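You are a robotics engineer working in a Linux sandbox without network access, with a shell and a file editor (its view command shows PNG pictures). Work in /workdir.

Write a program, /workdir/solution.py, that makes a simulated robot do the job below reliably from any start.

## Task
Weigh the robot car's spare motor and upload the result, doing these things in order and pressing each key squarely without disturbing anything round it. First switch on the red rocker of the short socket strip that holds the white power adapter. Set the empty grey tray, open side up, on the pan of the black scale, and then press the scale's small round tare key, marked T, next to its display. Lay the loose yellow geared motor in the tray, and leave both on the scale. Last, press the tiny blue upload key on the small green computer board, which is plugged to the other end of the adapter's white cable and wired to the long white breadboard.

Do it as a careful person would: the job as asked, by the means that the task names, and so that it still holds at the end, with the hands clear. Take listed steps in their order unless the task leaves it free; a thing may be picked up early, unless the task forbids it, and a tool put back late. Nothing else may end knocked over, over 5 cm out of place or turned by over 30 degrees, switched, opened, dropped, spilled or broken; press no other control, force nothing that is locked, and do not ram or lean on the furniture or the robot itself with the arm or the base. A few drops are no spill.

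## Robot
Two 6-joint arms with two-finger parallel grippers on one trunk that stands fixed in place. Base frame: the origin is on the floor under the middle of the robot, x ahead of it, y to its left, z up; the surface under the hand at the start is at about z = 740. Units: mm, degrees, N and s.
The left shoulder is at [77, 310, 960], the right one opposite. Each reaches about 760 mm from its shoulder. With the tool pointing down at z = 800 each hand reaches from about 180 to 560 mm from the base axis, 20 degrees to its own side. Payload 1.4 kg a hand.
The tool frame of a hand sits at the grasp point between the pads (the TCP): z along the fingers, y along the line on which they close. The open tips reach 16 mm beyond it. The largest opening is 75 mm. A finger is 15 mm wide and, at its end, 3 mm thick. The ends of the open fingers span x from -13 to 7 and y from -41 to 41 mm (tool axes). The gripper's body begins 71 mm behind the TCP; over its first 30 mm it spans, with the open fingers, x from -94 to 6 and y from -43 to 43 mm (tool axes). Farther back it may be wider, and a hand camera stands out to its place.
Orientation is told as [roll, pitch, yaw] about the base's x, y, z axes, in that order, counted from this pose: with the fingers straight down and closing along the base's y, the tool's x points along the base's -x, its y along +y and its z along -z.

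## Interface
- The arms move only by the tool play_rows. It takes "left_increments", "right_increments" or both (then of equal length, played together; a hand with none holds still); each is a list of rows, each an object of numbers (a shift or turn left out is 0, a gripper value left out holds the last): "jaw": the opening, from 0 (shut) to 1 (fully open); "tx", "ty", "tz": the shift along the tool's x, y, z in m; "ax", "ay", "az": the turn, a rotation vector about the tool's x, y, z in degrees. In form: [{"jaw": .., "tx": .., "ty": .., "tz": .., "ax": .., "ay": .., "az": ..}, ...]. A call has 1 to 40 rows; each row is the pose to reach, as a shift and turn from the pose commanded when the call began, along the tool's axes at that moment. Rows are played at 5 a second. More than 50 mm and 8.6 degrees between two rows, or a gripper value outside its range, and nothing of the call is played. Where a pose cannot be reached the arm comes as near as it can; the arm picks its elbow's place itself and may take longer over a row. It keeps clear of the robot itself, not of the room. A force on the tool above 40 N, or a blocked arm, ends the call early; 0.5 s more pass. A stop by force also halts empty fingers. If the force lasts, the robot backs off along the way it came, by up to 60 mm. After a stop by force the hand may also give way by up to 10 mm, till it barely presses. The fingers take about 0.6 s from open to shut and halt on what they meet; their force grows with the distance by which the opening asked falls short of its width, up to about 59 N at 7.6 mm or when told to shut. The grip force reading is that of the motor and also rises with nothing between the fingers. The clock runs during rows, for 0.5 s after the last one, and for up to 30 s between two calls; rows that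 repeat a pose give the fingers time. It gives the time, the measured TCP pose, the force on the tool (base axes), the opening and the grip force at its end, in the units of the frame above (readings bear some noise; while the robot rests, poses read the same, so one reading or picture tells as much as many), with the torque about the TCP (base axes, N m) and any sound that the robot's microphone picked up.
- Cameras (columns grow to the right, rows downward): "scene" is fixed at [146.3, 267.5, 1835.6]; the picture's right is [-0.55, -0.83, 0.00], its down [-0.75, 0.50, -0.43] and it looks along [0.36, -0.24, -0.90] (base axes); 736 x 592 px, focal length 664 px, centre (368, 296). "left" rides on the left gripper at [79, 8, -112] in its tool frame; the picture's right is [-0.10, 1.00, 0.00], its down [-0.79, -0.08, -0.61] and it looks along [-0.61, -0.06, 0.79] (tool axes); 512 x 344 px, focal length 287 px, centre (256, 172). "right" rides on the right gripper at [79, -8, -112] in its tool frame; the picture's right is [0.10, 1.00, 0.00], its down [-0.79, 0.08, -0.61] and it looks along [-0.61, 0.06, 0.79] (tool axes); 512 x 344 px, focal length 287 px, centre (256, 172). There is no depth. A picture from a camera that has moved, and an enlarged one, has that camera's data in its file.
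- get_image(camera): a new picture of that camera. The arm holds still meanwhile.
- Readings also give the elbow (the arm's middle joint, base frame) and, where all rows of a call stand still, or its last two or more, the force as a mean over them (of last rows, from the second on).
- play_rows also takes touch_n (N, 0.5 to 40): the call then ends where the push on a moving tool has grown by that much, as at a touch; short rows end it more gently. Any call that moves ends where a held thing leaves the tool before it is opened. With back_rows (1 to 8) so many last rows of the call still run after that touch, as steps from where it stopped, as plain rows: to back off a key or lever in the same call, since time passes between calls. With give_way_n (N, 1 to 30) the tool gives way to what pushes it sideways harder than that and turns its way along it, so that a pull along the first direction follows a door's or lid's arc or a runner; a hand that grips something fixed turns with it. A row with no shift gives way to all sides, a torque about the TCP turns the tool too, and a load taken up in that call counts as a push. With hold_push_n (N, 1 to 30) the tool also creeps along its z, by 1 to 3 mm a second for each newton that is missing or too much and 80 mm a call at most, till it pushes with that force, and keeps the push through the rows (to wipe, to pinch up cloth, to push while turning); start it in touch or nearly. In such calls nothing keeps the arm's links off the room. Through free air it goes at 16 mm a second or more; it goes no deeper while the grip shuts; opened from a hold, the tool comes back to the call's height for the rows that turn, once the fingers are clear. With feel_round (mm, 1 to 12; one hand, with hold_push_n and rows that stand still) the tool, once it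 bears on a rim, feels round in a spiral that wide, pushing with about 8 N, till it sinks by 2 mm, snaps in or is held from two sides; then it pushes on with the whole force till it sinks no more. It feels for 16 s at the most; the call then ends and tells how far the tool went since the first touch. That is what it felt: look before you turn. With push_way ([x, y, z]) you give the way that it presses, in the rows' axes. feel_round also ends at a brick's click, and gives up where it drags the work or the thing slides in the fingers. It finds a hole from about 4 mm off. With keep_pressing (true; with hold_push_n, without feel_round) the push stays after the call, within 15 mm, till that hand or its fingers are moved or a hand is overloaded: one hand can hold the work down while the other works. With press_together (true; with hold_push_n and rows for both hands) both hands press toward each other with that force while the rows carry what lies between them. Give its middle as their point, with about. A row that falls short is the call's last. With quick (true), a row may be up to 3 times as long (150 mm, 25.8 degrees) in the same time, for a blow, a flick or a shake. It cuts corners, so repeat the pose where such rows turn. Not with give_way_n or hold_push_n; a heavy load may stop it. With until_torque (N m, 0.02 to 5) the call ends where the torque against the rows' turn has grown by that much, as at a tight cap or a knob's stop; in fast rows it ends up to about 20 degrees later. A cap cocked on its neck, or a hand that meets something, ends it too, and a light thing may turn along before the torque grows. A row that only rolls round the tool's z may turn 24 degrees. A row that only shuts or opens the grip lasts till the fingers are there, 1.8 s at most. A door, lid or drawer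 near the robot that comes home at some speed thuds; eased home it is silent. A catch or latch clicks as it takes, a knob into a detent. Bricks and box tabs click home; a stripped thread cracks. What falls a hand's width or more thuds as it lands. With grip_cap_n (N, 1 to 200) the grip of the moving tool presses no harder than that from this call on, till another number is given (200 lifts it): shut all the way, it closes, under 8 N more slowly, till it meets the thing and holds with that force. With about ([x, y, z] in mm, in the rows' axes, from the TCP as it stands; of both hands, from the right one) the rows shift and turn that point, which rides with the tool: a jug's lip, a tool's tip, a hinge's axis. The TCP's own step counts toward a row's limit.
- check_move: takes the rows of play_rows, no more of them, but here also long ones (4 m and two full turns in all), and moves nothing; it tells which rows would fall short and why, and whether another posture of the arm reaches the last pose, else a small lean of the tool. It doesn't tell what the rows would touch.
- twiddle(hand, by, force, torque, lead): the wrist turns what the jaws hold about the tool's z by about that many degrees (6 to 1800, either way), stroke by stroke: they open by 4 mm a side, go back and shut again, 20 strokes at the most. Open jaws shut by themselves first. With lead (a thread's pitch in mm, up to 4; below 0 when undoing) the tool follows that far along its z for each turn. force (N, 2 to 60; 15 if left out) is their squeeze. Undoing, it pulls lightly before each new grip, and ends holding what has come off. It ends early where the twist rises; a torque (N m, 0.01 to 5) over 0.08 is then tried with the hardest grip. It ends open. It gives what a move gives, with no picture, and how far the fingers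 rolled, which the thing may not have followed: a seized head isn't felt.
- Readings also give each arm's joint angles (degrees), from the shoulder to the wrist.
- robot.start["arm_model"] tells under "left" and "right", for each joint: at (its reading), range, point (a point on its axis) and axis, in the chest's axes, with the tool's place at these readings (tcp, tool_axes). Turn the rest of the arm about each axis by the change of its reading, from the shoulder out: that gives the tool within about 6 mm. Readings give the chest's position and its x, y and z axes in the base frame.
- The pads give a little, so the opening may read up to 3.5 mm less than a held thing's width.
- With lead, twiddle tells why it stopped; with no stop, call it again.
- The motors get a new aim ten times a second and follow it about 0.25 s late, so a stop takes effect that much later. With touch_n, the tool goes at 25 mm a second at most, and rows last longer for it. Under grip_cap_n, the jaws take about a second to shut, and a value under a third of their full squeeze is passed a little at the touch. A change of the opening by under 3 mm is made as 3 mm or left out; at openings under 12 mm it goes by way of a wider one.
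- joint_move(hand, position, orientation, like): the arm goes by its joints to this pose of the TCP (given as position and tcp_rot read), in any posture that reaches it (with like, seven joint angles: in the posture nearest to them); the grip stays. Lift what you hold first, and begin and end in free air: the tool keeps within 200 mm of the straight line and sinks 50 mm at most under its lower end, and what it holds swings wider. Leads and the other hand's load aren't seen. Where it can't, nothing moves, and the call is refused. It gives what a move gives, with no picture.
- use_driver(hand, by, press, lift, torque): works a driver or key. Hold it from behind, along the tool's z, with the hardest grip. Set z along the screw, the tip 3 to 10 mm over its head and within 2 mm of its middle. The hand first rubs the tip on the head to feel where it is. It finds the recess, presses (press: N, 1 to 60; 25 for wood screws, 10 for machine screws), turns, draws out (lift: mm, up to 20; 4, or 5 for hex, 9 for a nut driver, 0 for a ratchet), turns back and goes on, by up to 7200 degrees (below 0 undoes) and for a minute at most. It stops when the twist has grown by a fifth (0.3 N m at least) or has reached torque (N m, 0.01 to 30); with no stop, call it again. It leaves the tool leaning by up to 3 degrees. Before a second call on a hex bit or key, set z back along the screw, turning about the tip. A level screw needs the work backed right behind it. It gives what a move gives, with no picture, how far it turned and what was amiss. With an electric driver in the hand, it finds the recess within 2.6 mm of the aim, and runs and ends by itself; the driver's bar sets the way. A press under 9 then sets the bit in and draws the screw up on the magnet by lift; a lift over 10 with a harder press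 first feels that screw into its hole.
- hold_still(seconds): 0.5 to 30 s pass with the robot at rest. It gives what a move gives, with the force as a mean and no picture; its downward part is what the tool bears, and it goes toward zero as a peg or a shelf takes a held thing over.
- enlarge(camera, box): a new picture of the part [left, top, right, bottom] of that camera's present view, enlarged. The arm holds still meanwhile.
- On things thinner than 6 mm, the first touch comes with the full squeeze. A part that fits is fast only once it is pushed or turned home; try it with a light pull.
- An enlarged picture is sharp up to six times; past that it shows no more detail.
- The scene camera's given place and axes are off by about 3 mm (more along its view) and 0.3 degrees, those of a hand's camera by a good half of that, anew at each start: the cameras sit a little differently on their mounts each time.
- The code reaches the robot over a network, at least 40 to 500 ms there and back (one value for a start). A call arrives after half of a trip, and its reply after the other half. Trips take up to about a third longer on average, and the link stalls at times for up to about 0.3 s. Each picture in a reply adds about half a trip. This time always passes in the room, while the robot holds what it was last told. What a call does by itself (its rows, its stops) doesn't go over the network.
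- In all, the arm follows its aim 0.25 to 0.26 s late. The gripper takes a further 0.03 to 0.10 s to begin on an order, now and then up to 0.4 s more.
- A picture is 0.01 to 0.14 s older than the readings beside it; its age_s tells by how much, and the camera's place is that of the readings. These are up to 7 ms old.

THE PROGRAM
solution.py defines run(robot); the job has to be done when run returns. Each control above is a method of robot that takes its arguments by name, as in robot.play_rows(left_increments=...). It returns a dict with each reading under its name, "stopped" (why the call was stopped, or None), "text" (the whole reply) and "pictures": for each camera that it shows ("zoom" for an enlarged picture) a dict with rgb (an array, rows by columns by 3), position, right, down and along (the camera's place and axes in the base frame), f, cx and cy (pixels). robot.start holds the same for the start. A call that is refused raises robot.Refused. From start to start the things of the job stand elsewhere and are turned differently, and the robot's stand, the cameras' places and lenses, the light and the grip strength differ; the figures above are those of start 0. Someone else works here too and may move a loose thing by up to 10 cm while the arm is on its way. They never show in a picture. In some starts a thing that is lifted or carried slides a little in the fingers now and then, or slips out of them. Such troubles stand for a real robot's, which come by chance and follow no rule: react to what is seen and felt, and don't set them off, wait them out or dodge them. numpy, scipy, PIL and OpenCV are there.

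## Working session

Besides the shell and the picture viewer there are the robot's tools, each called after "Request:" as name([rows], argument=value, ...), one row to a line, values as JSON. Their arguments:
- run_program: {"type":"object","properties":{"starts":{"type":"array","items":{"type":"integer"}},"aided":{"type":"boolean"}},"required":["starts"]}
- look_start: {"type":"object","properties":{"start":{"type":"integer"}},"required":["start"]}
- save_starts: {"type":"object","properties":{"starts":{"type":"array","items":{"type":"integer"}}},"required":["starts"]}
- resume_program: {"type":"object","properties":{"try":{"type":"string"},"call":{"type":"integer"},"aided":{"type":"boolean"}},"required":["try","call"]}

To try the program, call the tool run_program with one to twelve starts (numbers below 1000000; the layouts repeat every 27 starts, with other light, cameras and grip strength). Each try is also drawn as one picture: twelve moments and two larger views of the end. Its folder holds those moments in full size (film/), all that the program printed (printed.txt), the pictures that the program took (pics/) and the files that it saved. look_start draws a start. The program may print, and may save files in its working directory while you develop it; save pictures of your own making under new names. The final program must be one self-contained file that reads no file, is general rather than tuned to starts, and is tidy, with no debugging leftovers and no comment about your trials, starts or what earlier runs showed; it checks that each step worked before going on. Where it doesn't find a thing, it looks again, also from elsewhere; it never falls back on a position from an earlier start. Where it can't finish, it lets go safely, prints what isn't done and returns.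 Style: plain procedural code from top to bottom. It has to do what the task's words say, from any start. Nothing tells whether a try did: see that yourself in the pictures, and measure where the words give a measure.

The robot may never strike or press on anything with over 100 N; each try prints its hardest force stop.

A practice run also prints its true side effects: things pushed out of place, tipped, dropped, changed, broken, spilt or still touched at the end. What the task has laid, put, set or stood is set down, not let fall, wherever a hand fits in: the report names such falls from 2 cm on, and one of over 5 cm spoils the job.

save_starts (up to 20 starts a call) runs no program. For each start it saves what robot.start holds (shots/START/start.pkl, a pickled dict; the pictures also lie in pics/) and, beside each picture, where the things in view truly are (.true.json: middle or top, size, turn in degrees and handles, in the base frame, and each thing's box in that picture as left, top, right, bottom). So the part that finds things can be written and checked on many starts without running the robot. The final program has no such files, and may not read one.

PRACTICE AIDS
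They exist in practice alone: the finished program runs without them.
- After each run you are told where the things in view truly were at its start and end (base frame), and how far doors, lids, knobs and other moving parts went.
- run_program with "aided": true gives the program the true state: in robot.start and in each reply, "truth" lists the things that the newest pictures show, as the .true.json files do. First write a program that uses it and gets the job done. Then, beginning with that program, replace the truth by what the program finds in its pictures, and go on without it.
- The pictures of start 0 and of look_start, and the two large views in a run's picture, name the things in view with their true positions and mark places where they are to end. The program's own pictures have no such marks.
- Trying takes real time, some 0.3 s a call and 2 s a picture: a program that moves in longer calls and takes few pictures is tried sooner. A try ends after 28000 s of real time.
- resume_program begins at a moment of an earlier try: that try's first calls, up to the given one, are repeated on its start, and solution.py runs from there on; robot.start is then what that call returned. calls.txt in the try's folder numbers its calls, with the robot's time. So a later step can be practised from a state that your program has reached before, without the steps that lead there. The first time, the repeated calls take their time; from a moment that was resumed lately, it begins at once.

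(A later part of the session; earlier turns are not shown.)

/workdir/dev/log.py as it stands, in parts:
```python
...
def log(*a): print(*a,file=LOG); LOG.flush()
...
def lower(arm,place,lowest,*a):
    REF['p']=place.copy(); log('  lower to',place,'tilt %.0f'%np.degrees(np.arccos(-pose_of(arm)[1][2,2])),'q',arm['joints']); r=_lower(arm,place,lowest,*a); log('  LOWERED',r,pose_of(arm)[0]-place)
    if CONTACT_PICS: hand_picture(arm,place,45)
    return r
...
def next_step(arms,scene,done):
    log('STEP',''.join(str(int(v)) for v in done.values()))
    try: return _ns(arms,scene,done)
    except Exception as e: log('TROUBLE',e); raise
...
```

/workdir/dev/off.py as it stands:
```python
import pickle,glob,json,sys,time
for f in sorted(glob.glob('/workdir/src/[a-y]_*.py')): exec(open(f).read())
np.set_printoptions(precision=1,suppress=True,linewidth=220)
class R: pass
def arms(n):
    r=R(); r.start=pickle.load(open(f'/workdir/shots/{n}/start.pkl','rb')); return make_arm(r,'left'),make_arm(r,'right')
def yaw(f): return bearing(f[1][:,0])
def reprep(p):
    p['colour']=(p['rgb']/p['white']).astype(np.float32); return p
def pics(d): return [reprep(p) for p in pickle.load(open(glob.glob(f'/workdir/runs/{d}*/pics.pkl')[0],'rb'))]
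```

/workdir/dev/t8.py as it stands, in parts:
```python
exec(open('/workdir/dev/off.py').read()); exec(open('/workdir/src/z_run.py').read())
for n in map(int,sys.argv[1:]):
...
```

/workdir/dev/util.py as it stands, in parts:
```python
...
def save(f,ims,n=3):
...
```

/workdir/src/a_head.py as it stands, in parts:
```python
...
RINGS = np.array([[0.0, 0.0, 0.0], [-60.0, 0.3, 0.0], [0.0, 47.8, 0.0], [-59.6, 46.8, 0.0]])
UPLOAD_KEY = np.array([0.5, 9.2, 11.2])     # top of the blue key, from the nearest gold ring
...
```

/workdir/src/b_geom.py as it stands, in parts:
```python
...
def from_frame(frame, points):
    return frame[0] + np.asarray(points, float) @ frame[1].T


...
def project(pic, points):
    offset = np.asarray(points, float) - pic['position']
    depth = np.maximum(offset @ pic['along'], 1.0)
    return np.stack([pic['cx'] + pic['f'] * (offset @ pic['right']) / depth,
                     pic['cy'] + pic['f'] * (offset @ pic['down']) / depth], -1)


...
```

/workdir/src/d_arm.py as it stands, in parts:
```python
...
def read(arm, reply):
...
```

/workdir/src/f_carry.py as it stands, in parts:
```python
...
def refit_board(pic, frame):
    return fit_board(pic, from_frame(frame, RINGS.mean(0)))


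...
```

```bash
cd /workdir; cat > dev/lg.sh <<'EOF'
#!/bin/bash
sed 's/glide\///; s/   */ /g; s/array//g; s/\[ /[/g; s/\/run\/run//; s/\/run//; s/lower\/lower/lower/; s/ o 0.0//; s/\/next_step.* \([0-9]* \[\)\(.*lead\)/ \1\2/' /workdir/runs/$1/log.txt | cut -c1-${2:-170}
EOF
dev/lg.sh 016_start1 150| awk '/FOUND computer/{f=1} f' | grep -v -E 'withdraw|FOUND|travel|pic'; echo;  dev/lg.sh 016_start28 150| awk '/FOUND computer/{f=1} f' | head -27 | grep -v pic
```

```text
202.8 r aim_at/upload 6 [708.9 -326.3 830.5] lead [-0.06 1.51 -0.77 0.11 0.26 0.36] F [1.6 1. 1.9] 
 sight 19.5 error [-8.1 -6.1 16.8 2.1 -6.5 -0.8] tip rel [4.4 -2.9 102.9]
207.1 r aim_at/upload 6 [711.4 -324.6 790.7] lead [0.26 0.35 0.4 -1.58 0.52 0.29] F [-0.4 -0.3 3. ] 
208.3 r aim_at/upload 3 [718.4 -323.2 783.1] lead [0.25 0.47 -0.07 -0.51 0.37 -0.08] F [-11.5 -1.3 2.5] 
 sight None error [-8.1 -6.1 16.8 2.1 -6.5 -0.8] tip rel [19.5 8.3 39.4]
212.0 r aim_at/upload 3 [705. -321.6 826.3] lead [0.14 0.87 -1.81 1.72 -0.24 0.33] F [-5. -0.3 -0.6] 
 sight 3.5 error [-9.6 -9.3 16.8 2.7 -6.8 -0.8] tip rel [4. 7. 87.]
215.9 r aim_at/upload 4 [721.3 -322.8 805.1] lead [0.19 0.17 1.65 -1.95 0.45 -0.19] F [5.2 0.6 1.5] 
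217.8 r aim_at/upload 6 [714.1 -323.1 779.1] lead [0.15 1.27 -1.14 0.17 0.29 -0.24] F [-8.3 -1. 3. ] 
 sight 5.3 error [-13.7 -8.3 20. 1.8 -7.4 -1.2] tip rel [10.9 9.5 38.3]
221.4 r aim_at/upload 3 [712.7 -322.6 783.7] lead [-0.25 -1.18 0.96 -1.09 -0.54 -0.17] F [9.2 0.8 -1.1] 
222.8 r aim_at/upload 2 [721.1 -322.4 792.1] lead [-0.21 -0.45 0.42 -0.03 -0.28 0.18] F [11.7 1.1 -2.3] 
 sight 8.9 error [-22.4 -6.9 19.2 2.8 -7. -0.7] tip rel [11.4 10.3 45.3]
226.4 r aim_at/upload 2 [711.5 -321.9 784.2] lead [0.07 -1.5 1.36 -1.53 0.52 -0.24] F [13.6 1.2 -3.1] 
227.8 r aim_at/upload 3 [722.2 -324.5 802.2] lead [0.03 1.39 -2.08 1.38 0.38 -0.1 ] F [-3.9 -0.4 -0.1] 
 sight 1.5 error [-23.4 -7.4 20.2 2.4 -7. -0.7] tip rel [23. 6.5 60.7]
 lower to [707.8 -326.6 756.1] tilt 47 q [4. 78.1 34.4 28.1 95.9 -87.5]
230.9 r swing/lower 2 [12.7 0.7 42.9] lead [0.11 1.28 -1.5 1.03 0.45 -0.07] F [-12.6 -1. 2.6] 
231.9 r swing/lower 2 [11.9 1.5 38.1] lead [0.03 0.88 -0.42 0.37 0.4 -0.05] F [-3.2 0.4 1.2] 
232.9 r swing/lower 2 [9. 1.2 32.2] lead [0.05 1.47 -1.55 0.82 0.44 -0.1 ] F [-4.2 -0.5 2. ] 
233.9 r swing/lower 2 [7.9 1.2 26.8] lead [0.04 1.23 -0.96 0.5 0.44 -0.01] F [-2.9 -0.4 1.8] 
235.0 r swing/lower 2 [3.6 1.7 14. ] lead [-0.03 0.85 -1.39 0.73 0.42 -0.04] F [-12.4 -1.4 2.5] 
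235.8 r swing/lower 1 [7.4 1.2 17.2] lead [-0.09 0.23 -0.02 -0.48 0.26 -0.06] F [-5.6 -1.1 0.5] 
236.6 r swing/lower 1 [4.4 -0.5 13.5] lead [0.04 0.04 0.06 -0.04 0.45 0.01] F [-0.8 0.2 -0.5] 
237.7 r swing/lower 2 [0.6 -0.3 3.2] lead [-0.04 -0.17 0.72 -0.64 0.29 -0.07] F [9.7 0.3 -0.7] 
238.7 r swing/lower 2 [2. -0.8 -0. ] lead [-0.01 0.61 -0.06 0.92 0.2 0.08] F [2.6 0.4 0. ] heard: click
 LOWERED True [2. -0.8 -0. ]
239.8 r push/press/upload 2 [5.2 -0.1 4.7] lead [-0.07 2.04 -0.48 3.6 -0.38 0.28] F [5.1 1.3 1.3] 
240.9 r push/press/upload 2 [1.9 -0.5 -0.5] lead [-0.07 1.15 -1.49 2.1 0.07 0.13] F [-12.3 -1.1 1.9] 
242.9 r press/upload 7 [-6.9 -2. 21.3] lead [-0.01 -1.11 0.11 0.03 0.02 0.14] F [6.3 0.4 -3.1] 
STEP 11111

 FOUND computer board [702.7 -322.1 744. ] -54
212.2 r travel [697.5 -310.8 907.6] [3.1 57.7 43.2 44.6 92.6 -88.5] lead [-0.48 -0.76 0.46 -0.85 0.24 -0.04] 
214.3 r aim_at/upload 6 [728.9 -315.5 835. ] lead [-0.21 0.48 1.94 -1.06 0.4 0.31] F [3.7 0.7 3. ] 
 sight 20.4 error [-6.9 1.4 21.6 1.8 -6.1 -0.2] tip rel [17.6 -0.2 104.9]
219.0 r aim_at/upload 6 [717.9 -313.9 796.5] lead [0.12 -0.32 1.27 -1.47 0.29 0.23] F [-13.2 -1.2 0.7] 
220.5 r aim_at/upload 4 [717.5 -313.8 775.2] lead [0.16 0.43 -0.37 -0.17 0.05 -0.03] F [-14.2 -1.5 2.5] 
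 sight 10.0 error [-16.5 -1.4 22. 1.4 -6.9 -1. ] tip rel [5.4 5.4 32. ]
224.4 r aim_at/upload 3 [713.9 -313.6 788.2] lead [0.14 -0.42 -2. 0.56 -0.19 -0.29] F [3.7 0.1 -2.8] 
225.6 r aim_at/upload 2 [729.5 -313.2 802.3] lead [0.09 0.68 0.57 -0.86 -0.15 -0.43] F [0.9 -0.3 2. ] 
 sight 1.1 error [-15.8 -1.7 22.8 2.1 -6.5 -0.4] tip rel [27.5 8.7 58.9]
229.3 r aim_at/upload 2 [712.3 -313.8 780.5] lead [0.13 -1.23 0.47 -1.19 0.33 0.12] F [13.9 0.6 -4.2] 
230.6 r aim_at/upload 3 [726.5 -313.5 800.1] lead [0.16 -0.12 0.59 -0.66 0.27 -0.12] F [1.4 -0.1 0.7] 
 sight 9.0 error [-24.6 -2.4 21.3 2.3 -6.6 -0.4] tip rel [15. 8. 54.7]
233.9 r aim_at/upload 1 [723.9 -313.1 810.4] lead [0.19 0.65 -0.59 0.55 0.38 -0.1 ] F [3.9 -0.4 -1.2] 
236.0 r aim_at/upload 7 [723.3 -313. 788.9] lead [0.18 0.33 0.59 -0.57 0.37 0.17] F [8.6 0.5 -0.5] 
 sight 8.6 error [-16.5 -1.6 24. 2.1 -6.3 -0.2] tip rel [28.1 10.2 46.5]
239.8 r aim_at/upload 2 [711.9 -313.9 776.9] lead [-0.12 -1.25 -0.52 -0.2 -0.22 0.23] F [12.9 1.5 -3.5] 
241.2 r aim_at/upload 4 [723.2 -314.2 792.5] lead [0.02 -1.2 1.65 -1.05 -0.03 0.22] F [12.5 0.6 -2.1] 
 sight 9.2 error [-25.4 -0.4 22.1 2.1 -6.5 -0.2] tip rel [11.7 9.8 47.9]
245.3 r aim_at/upload 2 [722.7 -312. 811.2] lead [-0.22 0.88 -0.78 0.48 0.09 -0.39] F [-1.1 -0.9 -0.6] 
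247.4 r aim_at/upload 7 [724.9 -313.5 788.3] lead [-0.17 -0.01 1.25 -0.59 -0.15 -0.25] F [-5.9 0.5 1.6] 
```

```bash
cd /workdir/dev; cat > t22.py <<'EOF'
exec(open('/workdir/dev/off.py').read())
from util import save
P=pics(sys.argv[1]); ims=[]
for i in map(int,sys.argv[2].split(',')):
    p=P[i]; im=p['rgb'].copy(); fr=p.get('frame')
    if fr is not None:
        f=refit_board(p,fr)
        for F,col in ((fr,(255,0,0)),(f,(0,255,255))):
            if F is not None:
                for q in project(p,from_frame(F,np.vstack([RINGS,UPLOAD_KEY]))): cv2.circle(im,(int((q[0]-.5)*16),int((q[1]-.5)*16)),40,col,-1,cv2.LINE_AA,4)
        print(i,'tilt %.0f'%np.degrees(np.arccos(-p['pose'][1][2,2])),'age',p.get('age_s'),f and (f[0]-fr[0],np.degrees(f[1][:2,2])))
    cv2.putText(im,str(i),(4,14),0,.5,(255,0,255),1); ims.append(im)
save('a.png',ims,3)
EOF
python3 t22.py 016_start28 31,32,33,34,35,36,42,47,57
```

```text
31 tilt 39 age 0.083 (array([ 9.3,  3. , -0.4]), array([ 0.7, -0.4]))
32 tilt 46 age 0.072 (array([-0.5, -0.2, -0.8]), array([-0.3,  0.7]))
33 tilt 44 age 0.096 (array([8.8, 0.6, 1.5]), array([0.1, 0.2]))
34 tilt 46 age 0.093 (array([-7.9, -0.6, -2.9]), array([-0.3, -0.2]))
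35 tilt 43 age 0.099 (array([ 8.7, -1.3,  2. ]), array([0.2, 0.1]))
36 tilt 47 age 0.069 (array([-7.3, -1.1, -2.2]), array([ 0. , -0.1]))
42 tilt 41 age 0.098 None
```

View /workdir/dev/a.png

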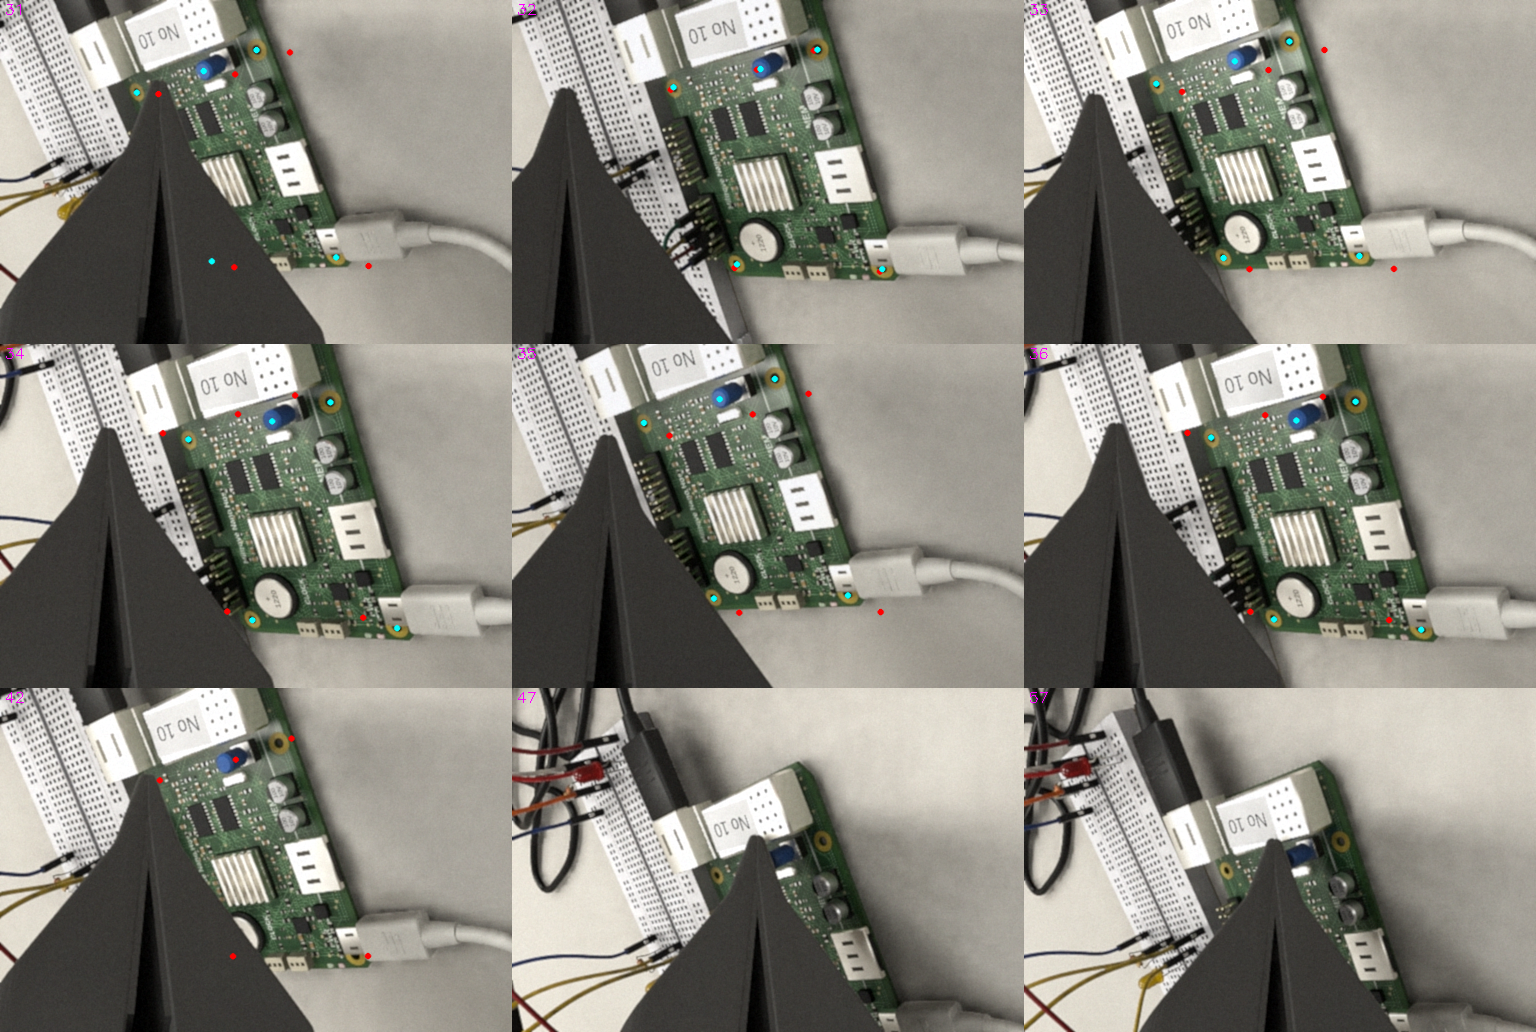

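```bash
cd /workdir && wc -l src/*.py && cat src/a_head.py src/b_geom.py
```

```text
   56 src/a_head.py
  192 src/b_geom.py
  225 src/c_find.py
  317 src/d_arm.py
  107 src/e_press.py
  208 src/f_carry.py
  167 src/z_run.py
 1272 total
"""Weigh the spare motor and upload the result.

The scene camera finds the things.  The arms' readings are off by a centimetre and some degrees, so
before each press, grasp or set-down the hand's own camera fits the known shape of the target and the
last move is made relative to that.  Lengths are in mm, angles in degrees, forces in N.
A frame is a pair (origin, axes); the axes are the columns of a rotation matrix.
"""
import cv2
import numpy as np
from scipy import ndimage
from scipy.optimize import least_squares
from scipy.spatial.transform import Rotation

UP = np.array([0.0, 0.0, 1.0])
TABLE_Z = 740.0
BENCH, BENCH_HALF = np.array([520.0, 0.0, TABLE_Z]), (355, 520)     # the part of the table that the arms reach
WORK, WORK_HALF = np.array([430.0, 0.0, TABLE_Z]), (275, 450)       # the part of it where they can take things
STEPS = dict(power='switch on the socket strip', tray='set the tray on the pan', tare='tare the scale',
             motor='lay the motor in the tray', upload='press the upload key')

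# The things, each in its own frame.
BEZEL = np.array([27.0, 19.0])              # black surround of the rocker; x points to the I mark
BEZEL_Z = TABLE_Z + 40
ROCKER_SPOT = np.array([5.2, 0.0, 8.3])     # where the raised I end is pressed
DISPLAY = np.array([60.0, 24.0])            # the scale's frame sits on its display; y points to the pan
SCALE_Z = TABLE_Z + 18
SCALE_MIDDLE, SCALE_SIZE = np.array([0.0, 86.0, 0.0]), np.array([160.0, 208.0])
PAN = np.array([0.0, 104.0, 0.0])
TARE_KEY = np.array([55.0, 0.0, 3.0])
TRAY = np.array([150.0, 110.0, 22.0])       # the frame sits in the middle of its underside
WALL = 3.0
GEARBOX = np.array([36.0, 18.5, 22.0])      # the motor's frame sits under its middle; x points to the gearbox
GEARBOX_X, NECK_X = 13.5, -16.0
MOTOR_SIZE = np.array([68.0, 19.0])
BOARD_Z = TABLE_Z + 4
RINGS = np.array([[0.0, 0.0, 0.0], [-60.0, 0.3, 0.0], [0.0, 47.8, 0.0], [-59.6, 46.8, 0.0]])
UPLOAD_KEY = np.array([0.5, 9.2, 11.2])     # top of the blue key, from the nearest gold ring

# The robot.
DOWN = np.diag([-1.0, 1.0, -1.0])           # the tool's axes at roll, pitch and yaw 0
CHEST = np.array([0.0, 0.0, 960.0])
JOINTS = [0, 1, 3, 4, 5, 6]                 # the readings' third joint is a dummy
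PLAY = np.array([0.1, 0.6, 0.35, 0.25, 0.17, 0.15])     # lead that each joint needs, at least, against its friction
STIFFNESS = np.array([80.0, 80.0, 80.0, 10.0, 10.0, 10.0]) * np.radians(1000)       # N mm per degree
TIP = np.array([-0.5, 0.0, 16.0])           # middle of the shut fingers' end, in the tool's frame
TIP_SIZE = np.array([11.0, 3.7])
LENS = np.array([79.0, 0.0, -112.0])        # about where the hand camera is
BULK = np.array([[x, y, z] for x, z in ((-96, -87), (-96, -120), (6, -87), (70, -103), (104, -120)) for y in (-45, 45)])
STAND_X, STAND_Z = 183.0, 880.0             # the hand's bulk has to stay ahead of or above the robot's stand
SIDE = {'left': 1, 'right': -1}


class Trouble(Exception):
    """A step that can't be finished."""


# ---------------------------------------------------------------- geometry

def unit(vector):
    return np.asarray(vector, float) / np.linalg.norm(vector)


def rotation(vector):
    return cv2.Rodrigues(np.radians(np.asarray(vector, float)))[0]


def rotation_vector(matrix):
    return Rotation.from_matrix(matrix).as_rotvec(degrees=True)


def turn(axis, angle):
    return rotation(unit(axis) * angle)


def bearing(vector):
    return np.degrees(np.arctan2(vector[1], vector[0]))


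def wrap(angle, period=360.0):
    return (angle + period / 2) % period - period / 2


def upright(x, y, z, yaw):
    return np.array([x, y, z], float), turn(UP, yaw)


def from_frame(frame, points):
    return frame[0] + np.asarray(points, float) @ frame[1].T


def into_frame(frame, points):
    return (np.asarray(points, float) - frame[0]) @ frame[1]


def outline(size, corner, count):
    """Points on the straight parts of a rectangle's sides, and the outward direction at each."""
    points, outward = [], []
    for axis in (0, 1):
        for sign in (-1, 1):
            side = np.zeros((count, 3))
            side[:, axis] = sign * size[axis] / 2
            side[:, 1 - axis] = np.linspace(-1, 1, count) * (size[1 - axis] / 2 - corner)
            points.append(side)
            outward.append(np.tile(sign * np.eye(3)[axis], (count, 1)))
    return np.vstack(points), np.vstack(outward)


def silhouette(points, outward, height, eye):
    """The outline of a box seen from eye: the foot of the walls that face it, the top of the others."""
    facing = ((eye - points) * outward).sum(1) > 0
    return points + np.outer(np.where(facing, 0.5, height - 0.5), UP)


# ---------------------------------------------------------------- pictures

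def project(pic, points):
    offset = np.asarray(points, float) - pic['position']
    depth = np.maximum(offset @ pic['along'], 1.0)
    return np.stack([pic['cx'] + pic['f'] * (offset @ pic['right']) / depth,
                     pic['cy'] + pic['f'] * (offset @ pic['down']) / depth], -1)


def pixel_ray(pic, pixel):
    return unit(pic['along'] * pic['f'] + pic['right'] * (pixel[0] - pic['cx']) + pic['down'] * (pixel[1] - pic['cy']))


def sample(image, pixels):
    pixels = (pixels - 0.5).astype(np.float32)
    return cv2.remap(image, pixels[..., 0], pixels[..., 1], cv2.INTER_LINEAR, borderMode=cv2.BORDER_REPLICATE)


def in_view(pic, pixels):
    """Which pixels lie inside the picture and clear of the camera's own hand."""
    height, width = pic['rgb'].shape[:2]
    seen = (pixels[..., 0] > 1) & (pixels[..., 0] < width - 1) & (pixels[..., 1] > 1) & (pixels[..., 1] < height - 1)
    if 'opening' in pic:
        aside = np.abs(pixels[..., 0] - pic['cx']) / pic['f'] - pic['opening'] / 302
        below = (pixels[..., 1] - pic['cy']) / pic['f'] + 0.15
        spread = 0.6 + pic['opening'] / 85
        seen &= (below < 0.4) & ~((below > 0) & (aside > -0.035) & (aside < 0.03 + spread * below))
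    return seen


def top_view(pic, frame, half, step):
    """The picture redrawn on the xy plane of a frame: colours, the place of each cell, and which are seen."""
    xs, ys = (np.arange(-h, h + step / 2, step) for h in np.broadcast_to(half, 2))
    places = from_frame(frame, np.stack(np.meshgrid(xs, ys, [0.0], indexing='ij'), -1)[:, :, 0])
    pixels = project(pic, places)
    shrink = step * pic['f'] / np.linalg.norm(frame[0] - pic['position'])
    colour = cv2.GaussianBlur(pic['colour'], (0, 0), max(0.4, 0.4 * shrink))
    return sample(colour, pixels), places, in_view(pic, pixels)


def table_level(colour, seen):
    grey = colour[..., 1][seen]
    return np.median(grey[grey >= np.percentile(grey, 65)])


def redness(colour):
    return (colour[..., 0] - colour[..., 1:].max(-1)) / (colour[..., 0] + 20)


def yellowness(colour):
    return (colour[..., :2].min(-1) - colour[..., 2]) / (colour[..., :2].max(-1) + 20)


def greenness(colour):
    return (2 * colour[..., 1] - colour[..., 0] - colour[..., 2]) / (colour[..., 1] + 20)


def blueness(colour):
    return (colour[..., 2] - colour[..., 0]) / (colour[..., 2] + 20)


def blobs(mask, places, least, most):
    """The patches of a top view with an area between two bounds: (frame along the long side, length, width, cells)."""
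    step = np.linalg.norm(places[1, 0] - places[0, 0])
    labels, count = ndimage.label(mask, np.ones((3, 3)))
    areas = np.bincount(labels.ravel()) * step ** 2
    found = []
    for label in range(1, count + 1):
        if least <= areas[label] <= most:
            cells = labels == label
            (x, y), (length, width), yaw = cv2.minAreaRect(places[cells][:, :2].astype(np.float32))
            if width > length:
                length, width, yaw = width, length, yaw + 90
            found.append((upright(x, y, places[0, 0, 2], yaw), length + step, width + step, cells))
    return found


def colour_at(pic, frame, points):
    return sample(pic['colour'], project(pic, from_frame(frame, points))[None])[0]


def fit_frame(pic, frame, points, pixels, normals, noise, height):
    """Move a frame that lies about level at a height till its points fall on the pixels, along the normals.

    Returns the frame and each point's misfit in mm.
    """
    scale = np.linalg.norm(frame[0] - pic['position']) / pic['f']
    height_slack, lean_slack = pic['slack']

    def moved(x):
        return frame[0] + x[:3], rotation(x[3:]) @ frame[1]

    def misfit(x):
        return ((project(pic, from_frame(moved(x), points)) - pixels) * normals).sum(1) * scale

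    def cost(x):
        origin, axes = moved(x)
        error = misfit(x) / noise
        return np.r_[np.sign(error) * np.sqrt(np.log1p(error ** 2)) * min(1.0, 4 / len(error) ** 0.5),
                     (origin[2] - height) / height_slack, np.degrees(axes[:2, 2]) / lean_slack]

    best = least_squares(cost, np.zeros(6), x_scale=1.0).x
    return moved(best), misfit(best)


def fit_edges(pic, image, frame, model, spans, height, order=1):
    """Fit a frame to the edges at which an image falls off outward (order 1), or to its light lines (order 2).

    model(eye) gives the points and their outward directions; they are sought within ever smaller spans.
    Returns the frame and which points are seen and lie on such an edge.
    """
    scale = np.linalg.norm(frame[0] - pic['position']) / pic['f']
    for span in spans:
        points, outward = model(into_frame(frame, pic['position']))
        steps = np.linspace(-1.3, 1.3, 53) * span
        pixels = project(pic, from_frame(frame, points[:, None] + steps[:, None] * outward[:, None]))
        blur = max(1.0, 0.8 * scale / (steps[1] - steps[0]))
        fall = -ndimage.gaussian_filter1d(sample(image, pixels), blur, axis=1, order=order, mode='nearest', truncate=6)
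        before, top, after = fall[:, 5:-7], fall[:, 6:-6], fall[:, 7:-5]
        peaks = (top >= np.maximum(before, after)) & (top >= top.max(1, keepdims=True))
        rows, peak = np.arange(len(points)), peaks.argmax(1)
        before, top, after = before[rows, peak], top[rows, peak], after[rows, peak]
        shift = np.clip(0.5 * (after - before) / np.maximum(2 * top - before - after, 1e-9), -0.5, 0.5)
        found = pixels[rows, peak + 6] + shift[:, None] * (pixels[rows, peak + 7] - pixels[rows, peak + 6])
        good = in_view(pic, pixels[:, 6:-6]).all(1) & peaks.any(1)
        if good.any():
            good &= top > 0.2 * np.percentile(top[good], 80)
        if good.sum() < 12:
            return frame, np.zeros_like(good)
        tangent = project(pic, from_frame(frame, points + np.cross(UP, outward))) - pixels[:, 26]
        normals = tangent[:, ::-1] * [1, -1] / np.linalg.norm(tangent, axis=1)[:, None]
        noise = max(span / 5, scale)
        frame, misfit = fit_frame(pic, frame, points[good], found[good], normals[good], noise, height)
    good[good] = np.abs(misfit) < 1.7 * noise
    return frame, good
```

```bash
cd /workdir && cat src/d_arm.py
```

```text
# ---------------------------------------------------------------- the arms
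# A pose is a frame at the fingers' end.  arm['error'] is the shift and the turn that make the pose as read
# into the pose as last seen against the things.

def forward(arm, joints):
    """The TCP's frame at these joint angles, and a point on and the direction of each joint's axis."""
    model, axes, origin, points, spins = arm['model'], np.eye(3), CHEST, [], []
    for index, angle in zip(JOINTS, joints):
        points.append(origin + axes @ model['point'][index])
        spins.append(axes @ model['axis'][index])
        axes = axes @ turn(model['axis'][index], angle - model['at'][index])
        origin = points[-1] - axes @ model['point'][index]
    return (origin + axes @ model['tcp'], axes @ np.transpose(model['tool_axes'])), np.array(points), np.array(spins)


def shoulder(arm):
    return CHEST + arm['model']['point'][0]


def heading(arm, place):
    return bearing(place - shoulder(arm))


def inverse(arm, tcp, seed=None):
    """The joint angles for a frame of the TCP, elbow up, or None."""
    low, high = np.array(arm['model']['range'])[JOINTS].T
    low[2] = 18
    if seed is None:
        pan = heading(arm, tcp[0])
        roll = wrap(bearing(-tcp[1][:, 0]) - pan)
        pan_sign, roll_sign = (np.sign(arm['model']['axis'][index][2]) for index in (0, 6))
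        seed = [pan * pan_sign, 45, 70, 60, 90, roll * roll_sign]
    joints = np.clip(seed, low, high)
    for _ in range(40):
        (origin, axes), points, spins = forward(arm, joints)
        error = np.r_[tcp[0] - origin, 200 * np.radians(rotation_vector(tcp[1] @ axes.T))]
        if np.linalg.norm(error) < 0.005:
            return joints
        jacobian = np.c_[np.cross(spins, origin - points), 200 * spins].T
        step = np.degrees(np.linalg.solve(jacobian.T @ jacobian + 4 * np.eye(6), jacobian.T @ error))
        joints = np.clip(joints + step * min(1.0, 15 / np.abs(step).max()), low, high)
    return None


def tcp_for(arm, pose):
    shift, twist = arm['error']
    axes = rotation(-twist) @ pose[1]
    return pose[0] - shift - axes @ arm['tip'], axes


def pose_of(arm):
    shift, twist = arm['error']
    return from_frame(arm['tcp'], arm['tip']) + shift, rotation(twist) @ arm['tcp'][1]


def reach(arm, pose, seed=None):
    joints = inverse(arm, tcp_for(arm, pose), seed)
    if joints is None:
        raise Trouble('a place is out of the %s arm\'s reach' % arm['hand'])
    return joints


def posture(arm, pose, seed=None):
    """Joint angles for a pose with the elbow well bent and the wrist off its stops, or None."""
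    joints = inverse(arm, tcp_for(arm, pose), seed)
    return joints if joints is not None and joints[2] > 36 and abs(joints[3]) < 85 and abs(joints[5]) < 112 else None


def read(arm, reply):
    hand = arm['hand']
    axes = Rotation.from_euler('xyz', reply[hand + '_tcp_rot'], degrees=True).as_matrix() @ DOWN
    arm['tcp'] = (np.array(reply[hand + '_position']), axes)
    joints = np.array(reply[hand + '_joint angles'])[JOINTS]
    exact = inverse(arm, arm['tcp'], joints)
    arm.update(joints=joints if exact is None else exact, opening=reply[hand + '_opening'], reply=reply)


def make_arm(robot, hand):
    arm = dict(robot=robot, hand=hand, model=robot.start['arm_model'][hand], tip=TIP, white=np.ones(3),
               error=np.zeros((2, 3)), calibrated=False, holding=False)
    read(arm, robot.start)
    pic = robot.start['pictures'][hand]
    arm['lens'] = {name: pic[name] @ arm['tcp'][1] for name in ('right', 'down', 'along')}
    arm['lens'].update({name: pic[name] for name in ('f', 'cx', 'cy')}, position=into_frame(arm['tcp'], pic['position']))
    arm['aim'] = arm['joints']
    return arm


def arrive(arm, reply, aim):
    read(arm, reply)
    arm['aim'] = arm['joints'] if reply['stopped'] else aim
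    if reply['stopped']:
        raise Trouble('the %s arm was stopped: %s' % (arm['hand'], reply['stopped']))


def play(arm, aims, jaw=None):
    """Play one row for each set of joint angles."""
    start, rows = forward(arm, arm['aim'])[0], []
    for aim in aims:
        origin, axes = forward(arm, aim)[0]
        numbers = np.r_[into_frame(start, origin) / 1000, rotation_vector(start[1].T @ axes)]
        rows.append(dict(zip(('tx', 'ty', 'tz', 'ax', 'ay', 'az'), numbers.tolist())))
        if jaw is not None:
            rows[-1]['jaw'] = float(jaw) / 75
    arrive(arm, arm['robot'].play_rows(**{arm['hand'] + '_increments': rows}), aims[-1])


def follow(arm, path, jaw=None):
    """Go through joint angles, the aim of each joint leading it by as much as its friction holds it back."""
    before, lead, aims = arm['joints'], arm['aim'] - arm['joints'], []
    low, high = np.minimum(lead, -PLAY), np.maximum(lead, PLAY)
    for joints in path:
        lead = np.clip(lead + 6 * (joints - before), low, high)
        aims.append(joints + lead)
        before = joints
    for first in range(0, len(aims), 40):
        play(arm, aims[first:first + 40], jaw)


def line(start, end, step):
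    """Frames from one to another, easing in and out, at most about a step apart."""
    spin = rotation_vector(end[1] @ start[1].T)
    count = int(1.6 * max(np.linalg.norm(end[0] - start[0]) / step, np.linalg.norm(spin) / min(6, step / 4))) + 1
    shares = (1 - np.cos(np.linspace(0, np.pi, count + 1)[1:])) / 2
    return [(start[0] + share * (end[0] - start[0]), rotation(share * spin) @ start[1]) for share in shares]


def glide(arm, pose, step=25.0, jaw=None):
    """Move the fingers' end straight to a pose."""
    path = [arm['joints']]
    for between in line(pose_of(arm), pose, step):
        path.append(reach(arm, between, path[-1]))
    follow(arm, path[1:], jaw)


def levers(arm, joints):
    """How the fingers' end moves with each joint, in mm a degree."""
    tcp, points, spins = forward(arm, joints)
    return np.radians(np.cross(spins, from_frame(tcp, arm['tip']) - points))


def creep(arm, place, step):
    """A step down the plumb line through a place.  The wrist alone makes the sideways part: the big joints stick."""
    tip, axes = pose_of(arm)
    joints = reach(arm, (tip - step * UP, axes), arm['joints'])
    joints[3:5] += np.linalg.solve(levers(arm, joints)[3:5, :2].T, 0.7 * (place - tip)[:2])
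    follow(arm, [(arm['joints'] + joints) / 2, joints])


def swing(arm, place, step):
    """A step down by the shoulder alone, once the wrist has put the fingers' end on the arc that leads to a place.

    Friction keeps the other joints still, so this is more exact than creeping.
    """
    for nudge in range(8):
        way, ways = place - pose_of(arm)[0], levers(arm, arm['joints'])
        turns = np.linalg.solve(ways[[1, 3, 4]].T, way)
        miss = np.linalg.norm((way - ways[1] * way[2] / ways[1, 2])[:2])
        if way[2] > -4.5 or miss < max(0.5 + 0.05 * nudge, -way[2] / 12):
            break
        follow(arm, [arm['joints'] + np.r_[0, 0, 0, 0.7 * turns[1:], 0]])
    drop = np.eye(6)[1] * -step / ways[1, 2]
    follow(arm, [arm['joints'] + drop / 2, arm['joints'] + drop])


def lower(arm, place, lowest, stepper=creep):
    """Step down toward a place and on, till a thing holds the hand up or clicks (True) or it is at its lowest."""
    short, free_lead = 0.0, arm['aim'] - arm['joints']
    while short < 5.0 and not heard(arm, 'click'):
        height = pose_of(arm)[0][2]
        if height < lowest + 1:
            return False
        step = np.clip((height - place[2]) / 3, 2.0, 6.0)
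        stepper(arm, place, step)
        short = max(0.0, short + 0.75 * min(step, 3.0) - (height - pose_of(arm)[0][2]))
        if short == 0:
            free_lead = arm['aim'] - arm['joints']
    arm['touch'] = arm['joints'] + free_lead
    return True


def heard(arm, sound):
    return any(line.startswith('heard') and sound in line for line in arm['reply']['text'].splitlines())


def set_jaw(arm, opening):
    play(arm, [arm['aim']] * 2, opening)


def rest(arm, seconds):
    read(arm, arm['robot'].hold_still(seconds=seconds))


def travel(arm, pose):
    """Swing by the joints to a pose high above the table."""
    joints = reach(arm, pose)
    origin, axes = forward(arm, joints)[0]
    angles = Rotation.from_matrix(axes @ DOWN).as_euler('xyz', degrees=True)
    reply = arm['robot'].joint_move(hand=arm['hand'], position=origin.tolist(), orientation=angles.tolist(),
                                    like=np.insert(joints, 2, 0).tolist())
    arrive(arm, reply, joints)


def raised(arm, pose, height):
    """A pose this far above another, drawn back toward the shoulder and leant outward as far as the arm needs."""
    inward = unit((shoulder(arm) - pose[0]) * [1, 1, 0])
    for effort in range(24):
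        for lean in range(min(effort, 8) + 1):
            above = (pose[0] + height * UP + 12 * (effort - lean) * inward, turn(np.cross(UP, inward), 4 * lean) @ pose[1])
            joints = inverse(arm, tcp_for(arm, above))
            if joints is not None and joints[2] > 42 and joints[3] < 83:
                return above
    raise Trouble('a place is out of the %s arm\'s reach' % arm['hand'])


def aloft(arm, pose):
    return raised(arm, pose, max(0.0, TABLE_Z + 175 - pose[0][2]))


def withdraw(arm):
    """Lift the hand clear of everything on the table, at first straight up."""
    tip, axes = pose_of(arm)
    if tip[2] < TABLE_Z + 60:
        glide(arm, (np.r_[tip[:2], TABLE_Z + 75], axes), 12.0)
    if tip[2] < TABLE_Z + 150:
        glide(arm, aloft(arm, (tip, axes)))


def go_over(arm, pose):
    withdraw(arm)
    travel(arm, aloft(arm, pose))


def park(arm):
    """Put the arm out to its side, out of the scene camera's way."""
    place = np.array([270.0, SIDE[arm['hand']] * 450, 1000])
    if np.linalg.norm(arm['tcp'][0] - place) > 60:
        withdraw(arm)
        travel(arm, (place + arm['error'][0], rotation(arm['error'][1]) @ DOWN))


def nearest(arms, place):
    return min(arms, key=lambda arm: np.linalg.norm(shoulder(arm) - place))


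# ---------------------------------------------------------------- looking

def zoom(robot, camera, view, centre, radius):
    """An enlarged picture of a ball's worth of a camera's view."""
    size = 2 * np.array([view['cx'], view['cy']])
    half = size / size[1] * view['f'] * radius / ((centre - view['position']) @ view['along'])
    half = np.clip(half, size / 12, size / 2)
    middle = np.clip(project(view, centre), half, size - half)
    box = np.round(np.r_[middle - half, middle + half]).astype(int)
    return dict(robot.enlarge(camera=camera, box=box.tolist())['pictures']['zoom'])


def hand_picture(arm, centre=None, radius=None):
    """A picture from the hand, enlarged round a place if one is given, its camera set right by the arm's error."""
    robot, pose = arm['robot'], pose_of(arm)
    view = dict(arm['lens'], position=from_frame(pose, arm['lens']['position'] - arm['tip']))
    view.update({name: pose[1] @ view[name] for name in ('right', 'down', 'along')})
    if centre is None:
        pic = dict(robot.get_image(camera=arm['hand'])['pictures'][arm['hand']])
    else:
        pic = zoom(robot, arm['hand'], view, centre, radius)
    shift, twist = arm['error'][0], rotation(arm['error'][1])
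    pic.update({name: twist @ pic[name] for name in ('right', 'down', 'along')})
    pic['position'] = pose[0] + twist @ (pic['position'] + shift - pose[0])
    pic.update(colour=(pic['rgb'] / arm['white']).astype(np.float32), opening=arm['opening'], slack=(25.0, 6.0),
               owner=arm)
    return pic


def sight(arm, frame, fit, middle=None, radius=None):
    """Look at a thing whose frame is known and set the arm's error by it.

    fit(pic, frame) finds the frame in a picture of a ball, whose middle is given in that frame.
    Returns how far this moves the estimate of the fingers' end, or None if the thing isn't there.
    """
    rest(arm, 0.7)
    seen = fit(hand_picture(arm, None if middle is None else from_frame(frame, middle), radius), frame)
    if seen is None:
        return None
    tip, fix = pose_of(arm)[0], frame[1] @ seen[1].T
    change = from_frame(frame, into_frame(seen, tip)) - tip
    error = np.array([arm['error'][0] + change, rotation_vector(fix @ rotation(arm['error'][1]))])
    if np.linalg.norm(error[0]) > 55 or np.linalg.norm(error[1]) > 14:
        return None
    arm['error'] = error
    return np.linalg.norm(change)


def calibrate(arm, spots):
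    """Over bare table, learn the hand camera's white and where it sees the fingers' end."""
    for spot in spots:
        axes = turn(UP, heading(arm, spot)) @ DOWN
        pose = (spot + 75 * UP + 45 * axes[:, 0], axes)
        if posture(arm, pose) is None:
            continue
        go_over(arm, pose)
        glide(arm, pose, jaw=45)
        rest(arm, 0.6)
        corners = [from_frame(arm['tcp'], TIP + [TIP_SIZE[0] / 2, side * (arm['opening'] + TIP_SIZE[1] / 2) / 2, 0])
                   for side in (1, -1)]
        pic = hand_picture(arm, np.mean(corners, 0), 24)
        rays = [fit_fingertip(pic, corner, arm['tcp'][1][:, 1]) for corner in corners]
        if rays[0] is not None and rays[1] is not None:
            ranges = np.linalg.lstsq(np.c_[rays[0], -rays[1]], corners[0] - corners[1], rcond=None)[0]
            shift = (pic['position'] + ranges @ rays / 2 - np.mean(corners, 0)) @ arm['tcp'][1]
            if np.linalg.norm(shift) < 12:
                table = np.median(pic['rgb'][:len(pic['rgb']) // 4].reshape(-1, 3), 0)
                arm.update(tip=TIP + shift, white=table / table[1], calibrated=True)
                return
    raise Trouble('the %s hand camera found no bare table to see its fingers against' % arm['hand'])
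```

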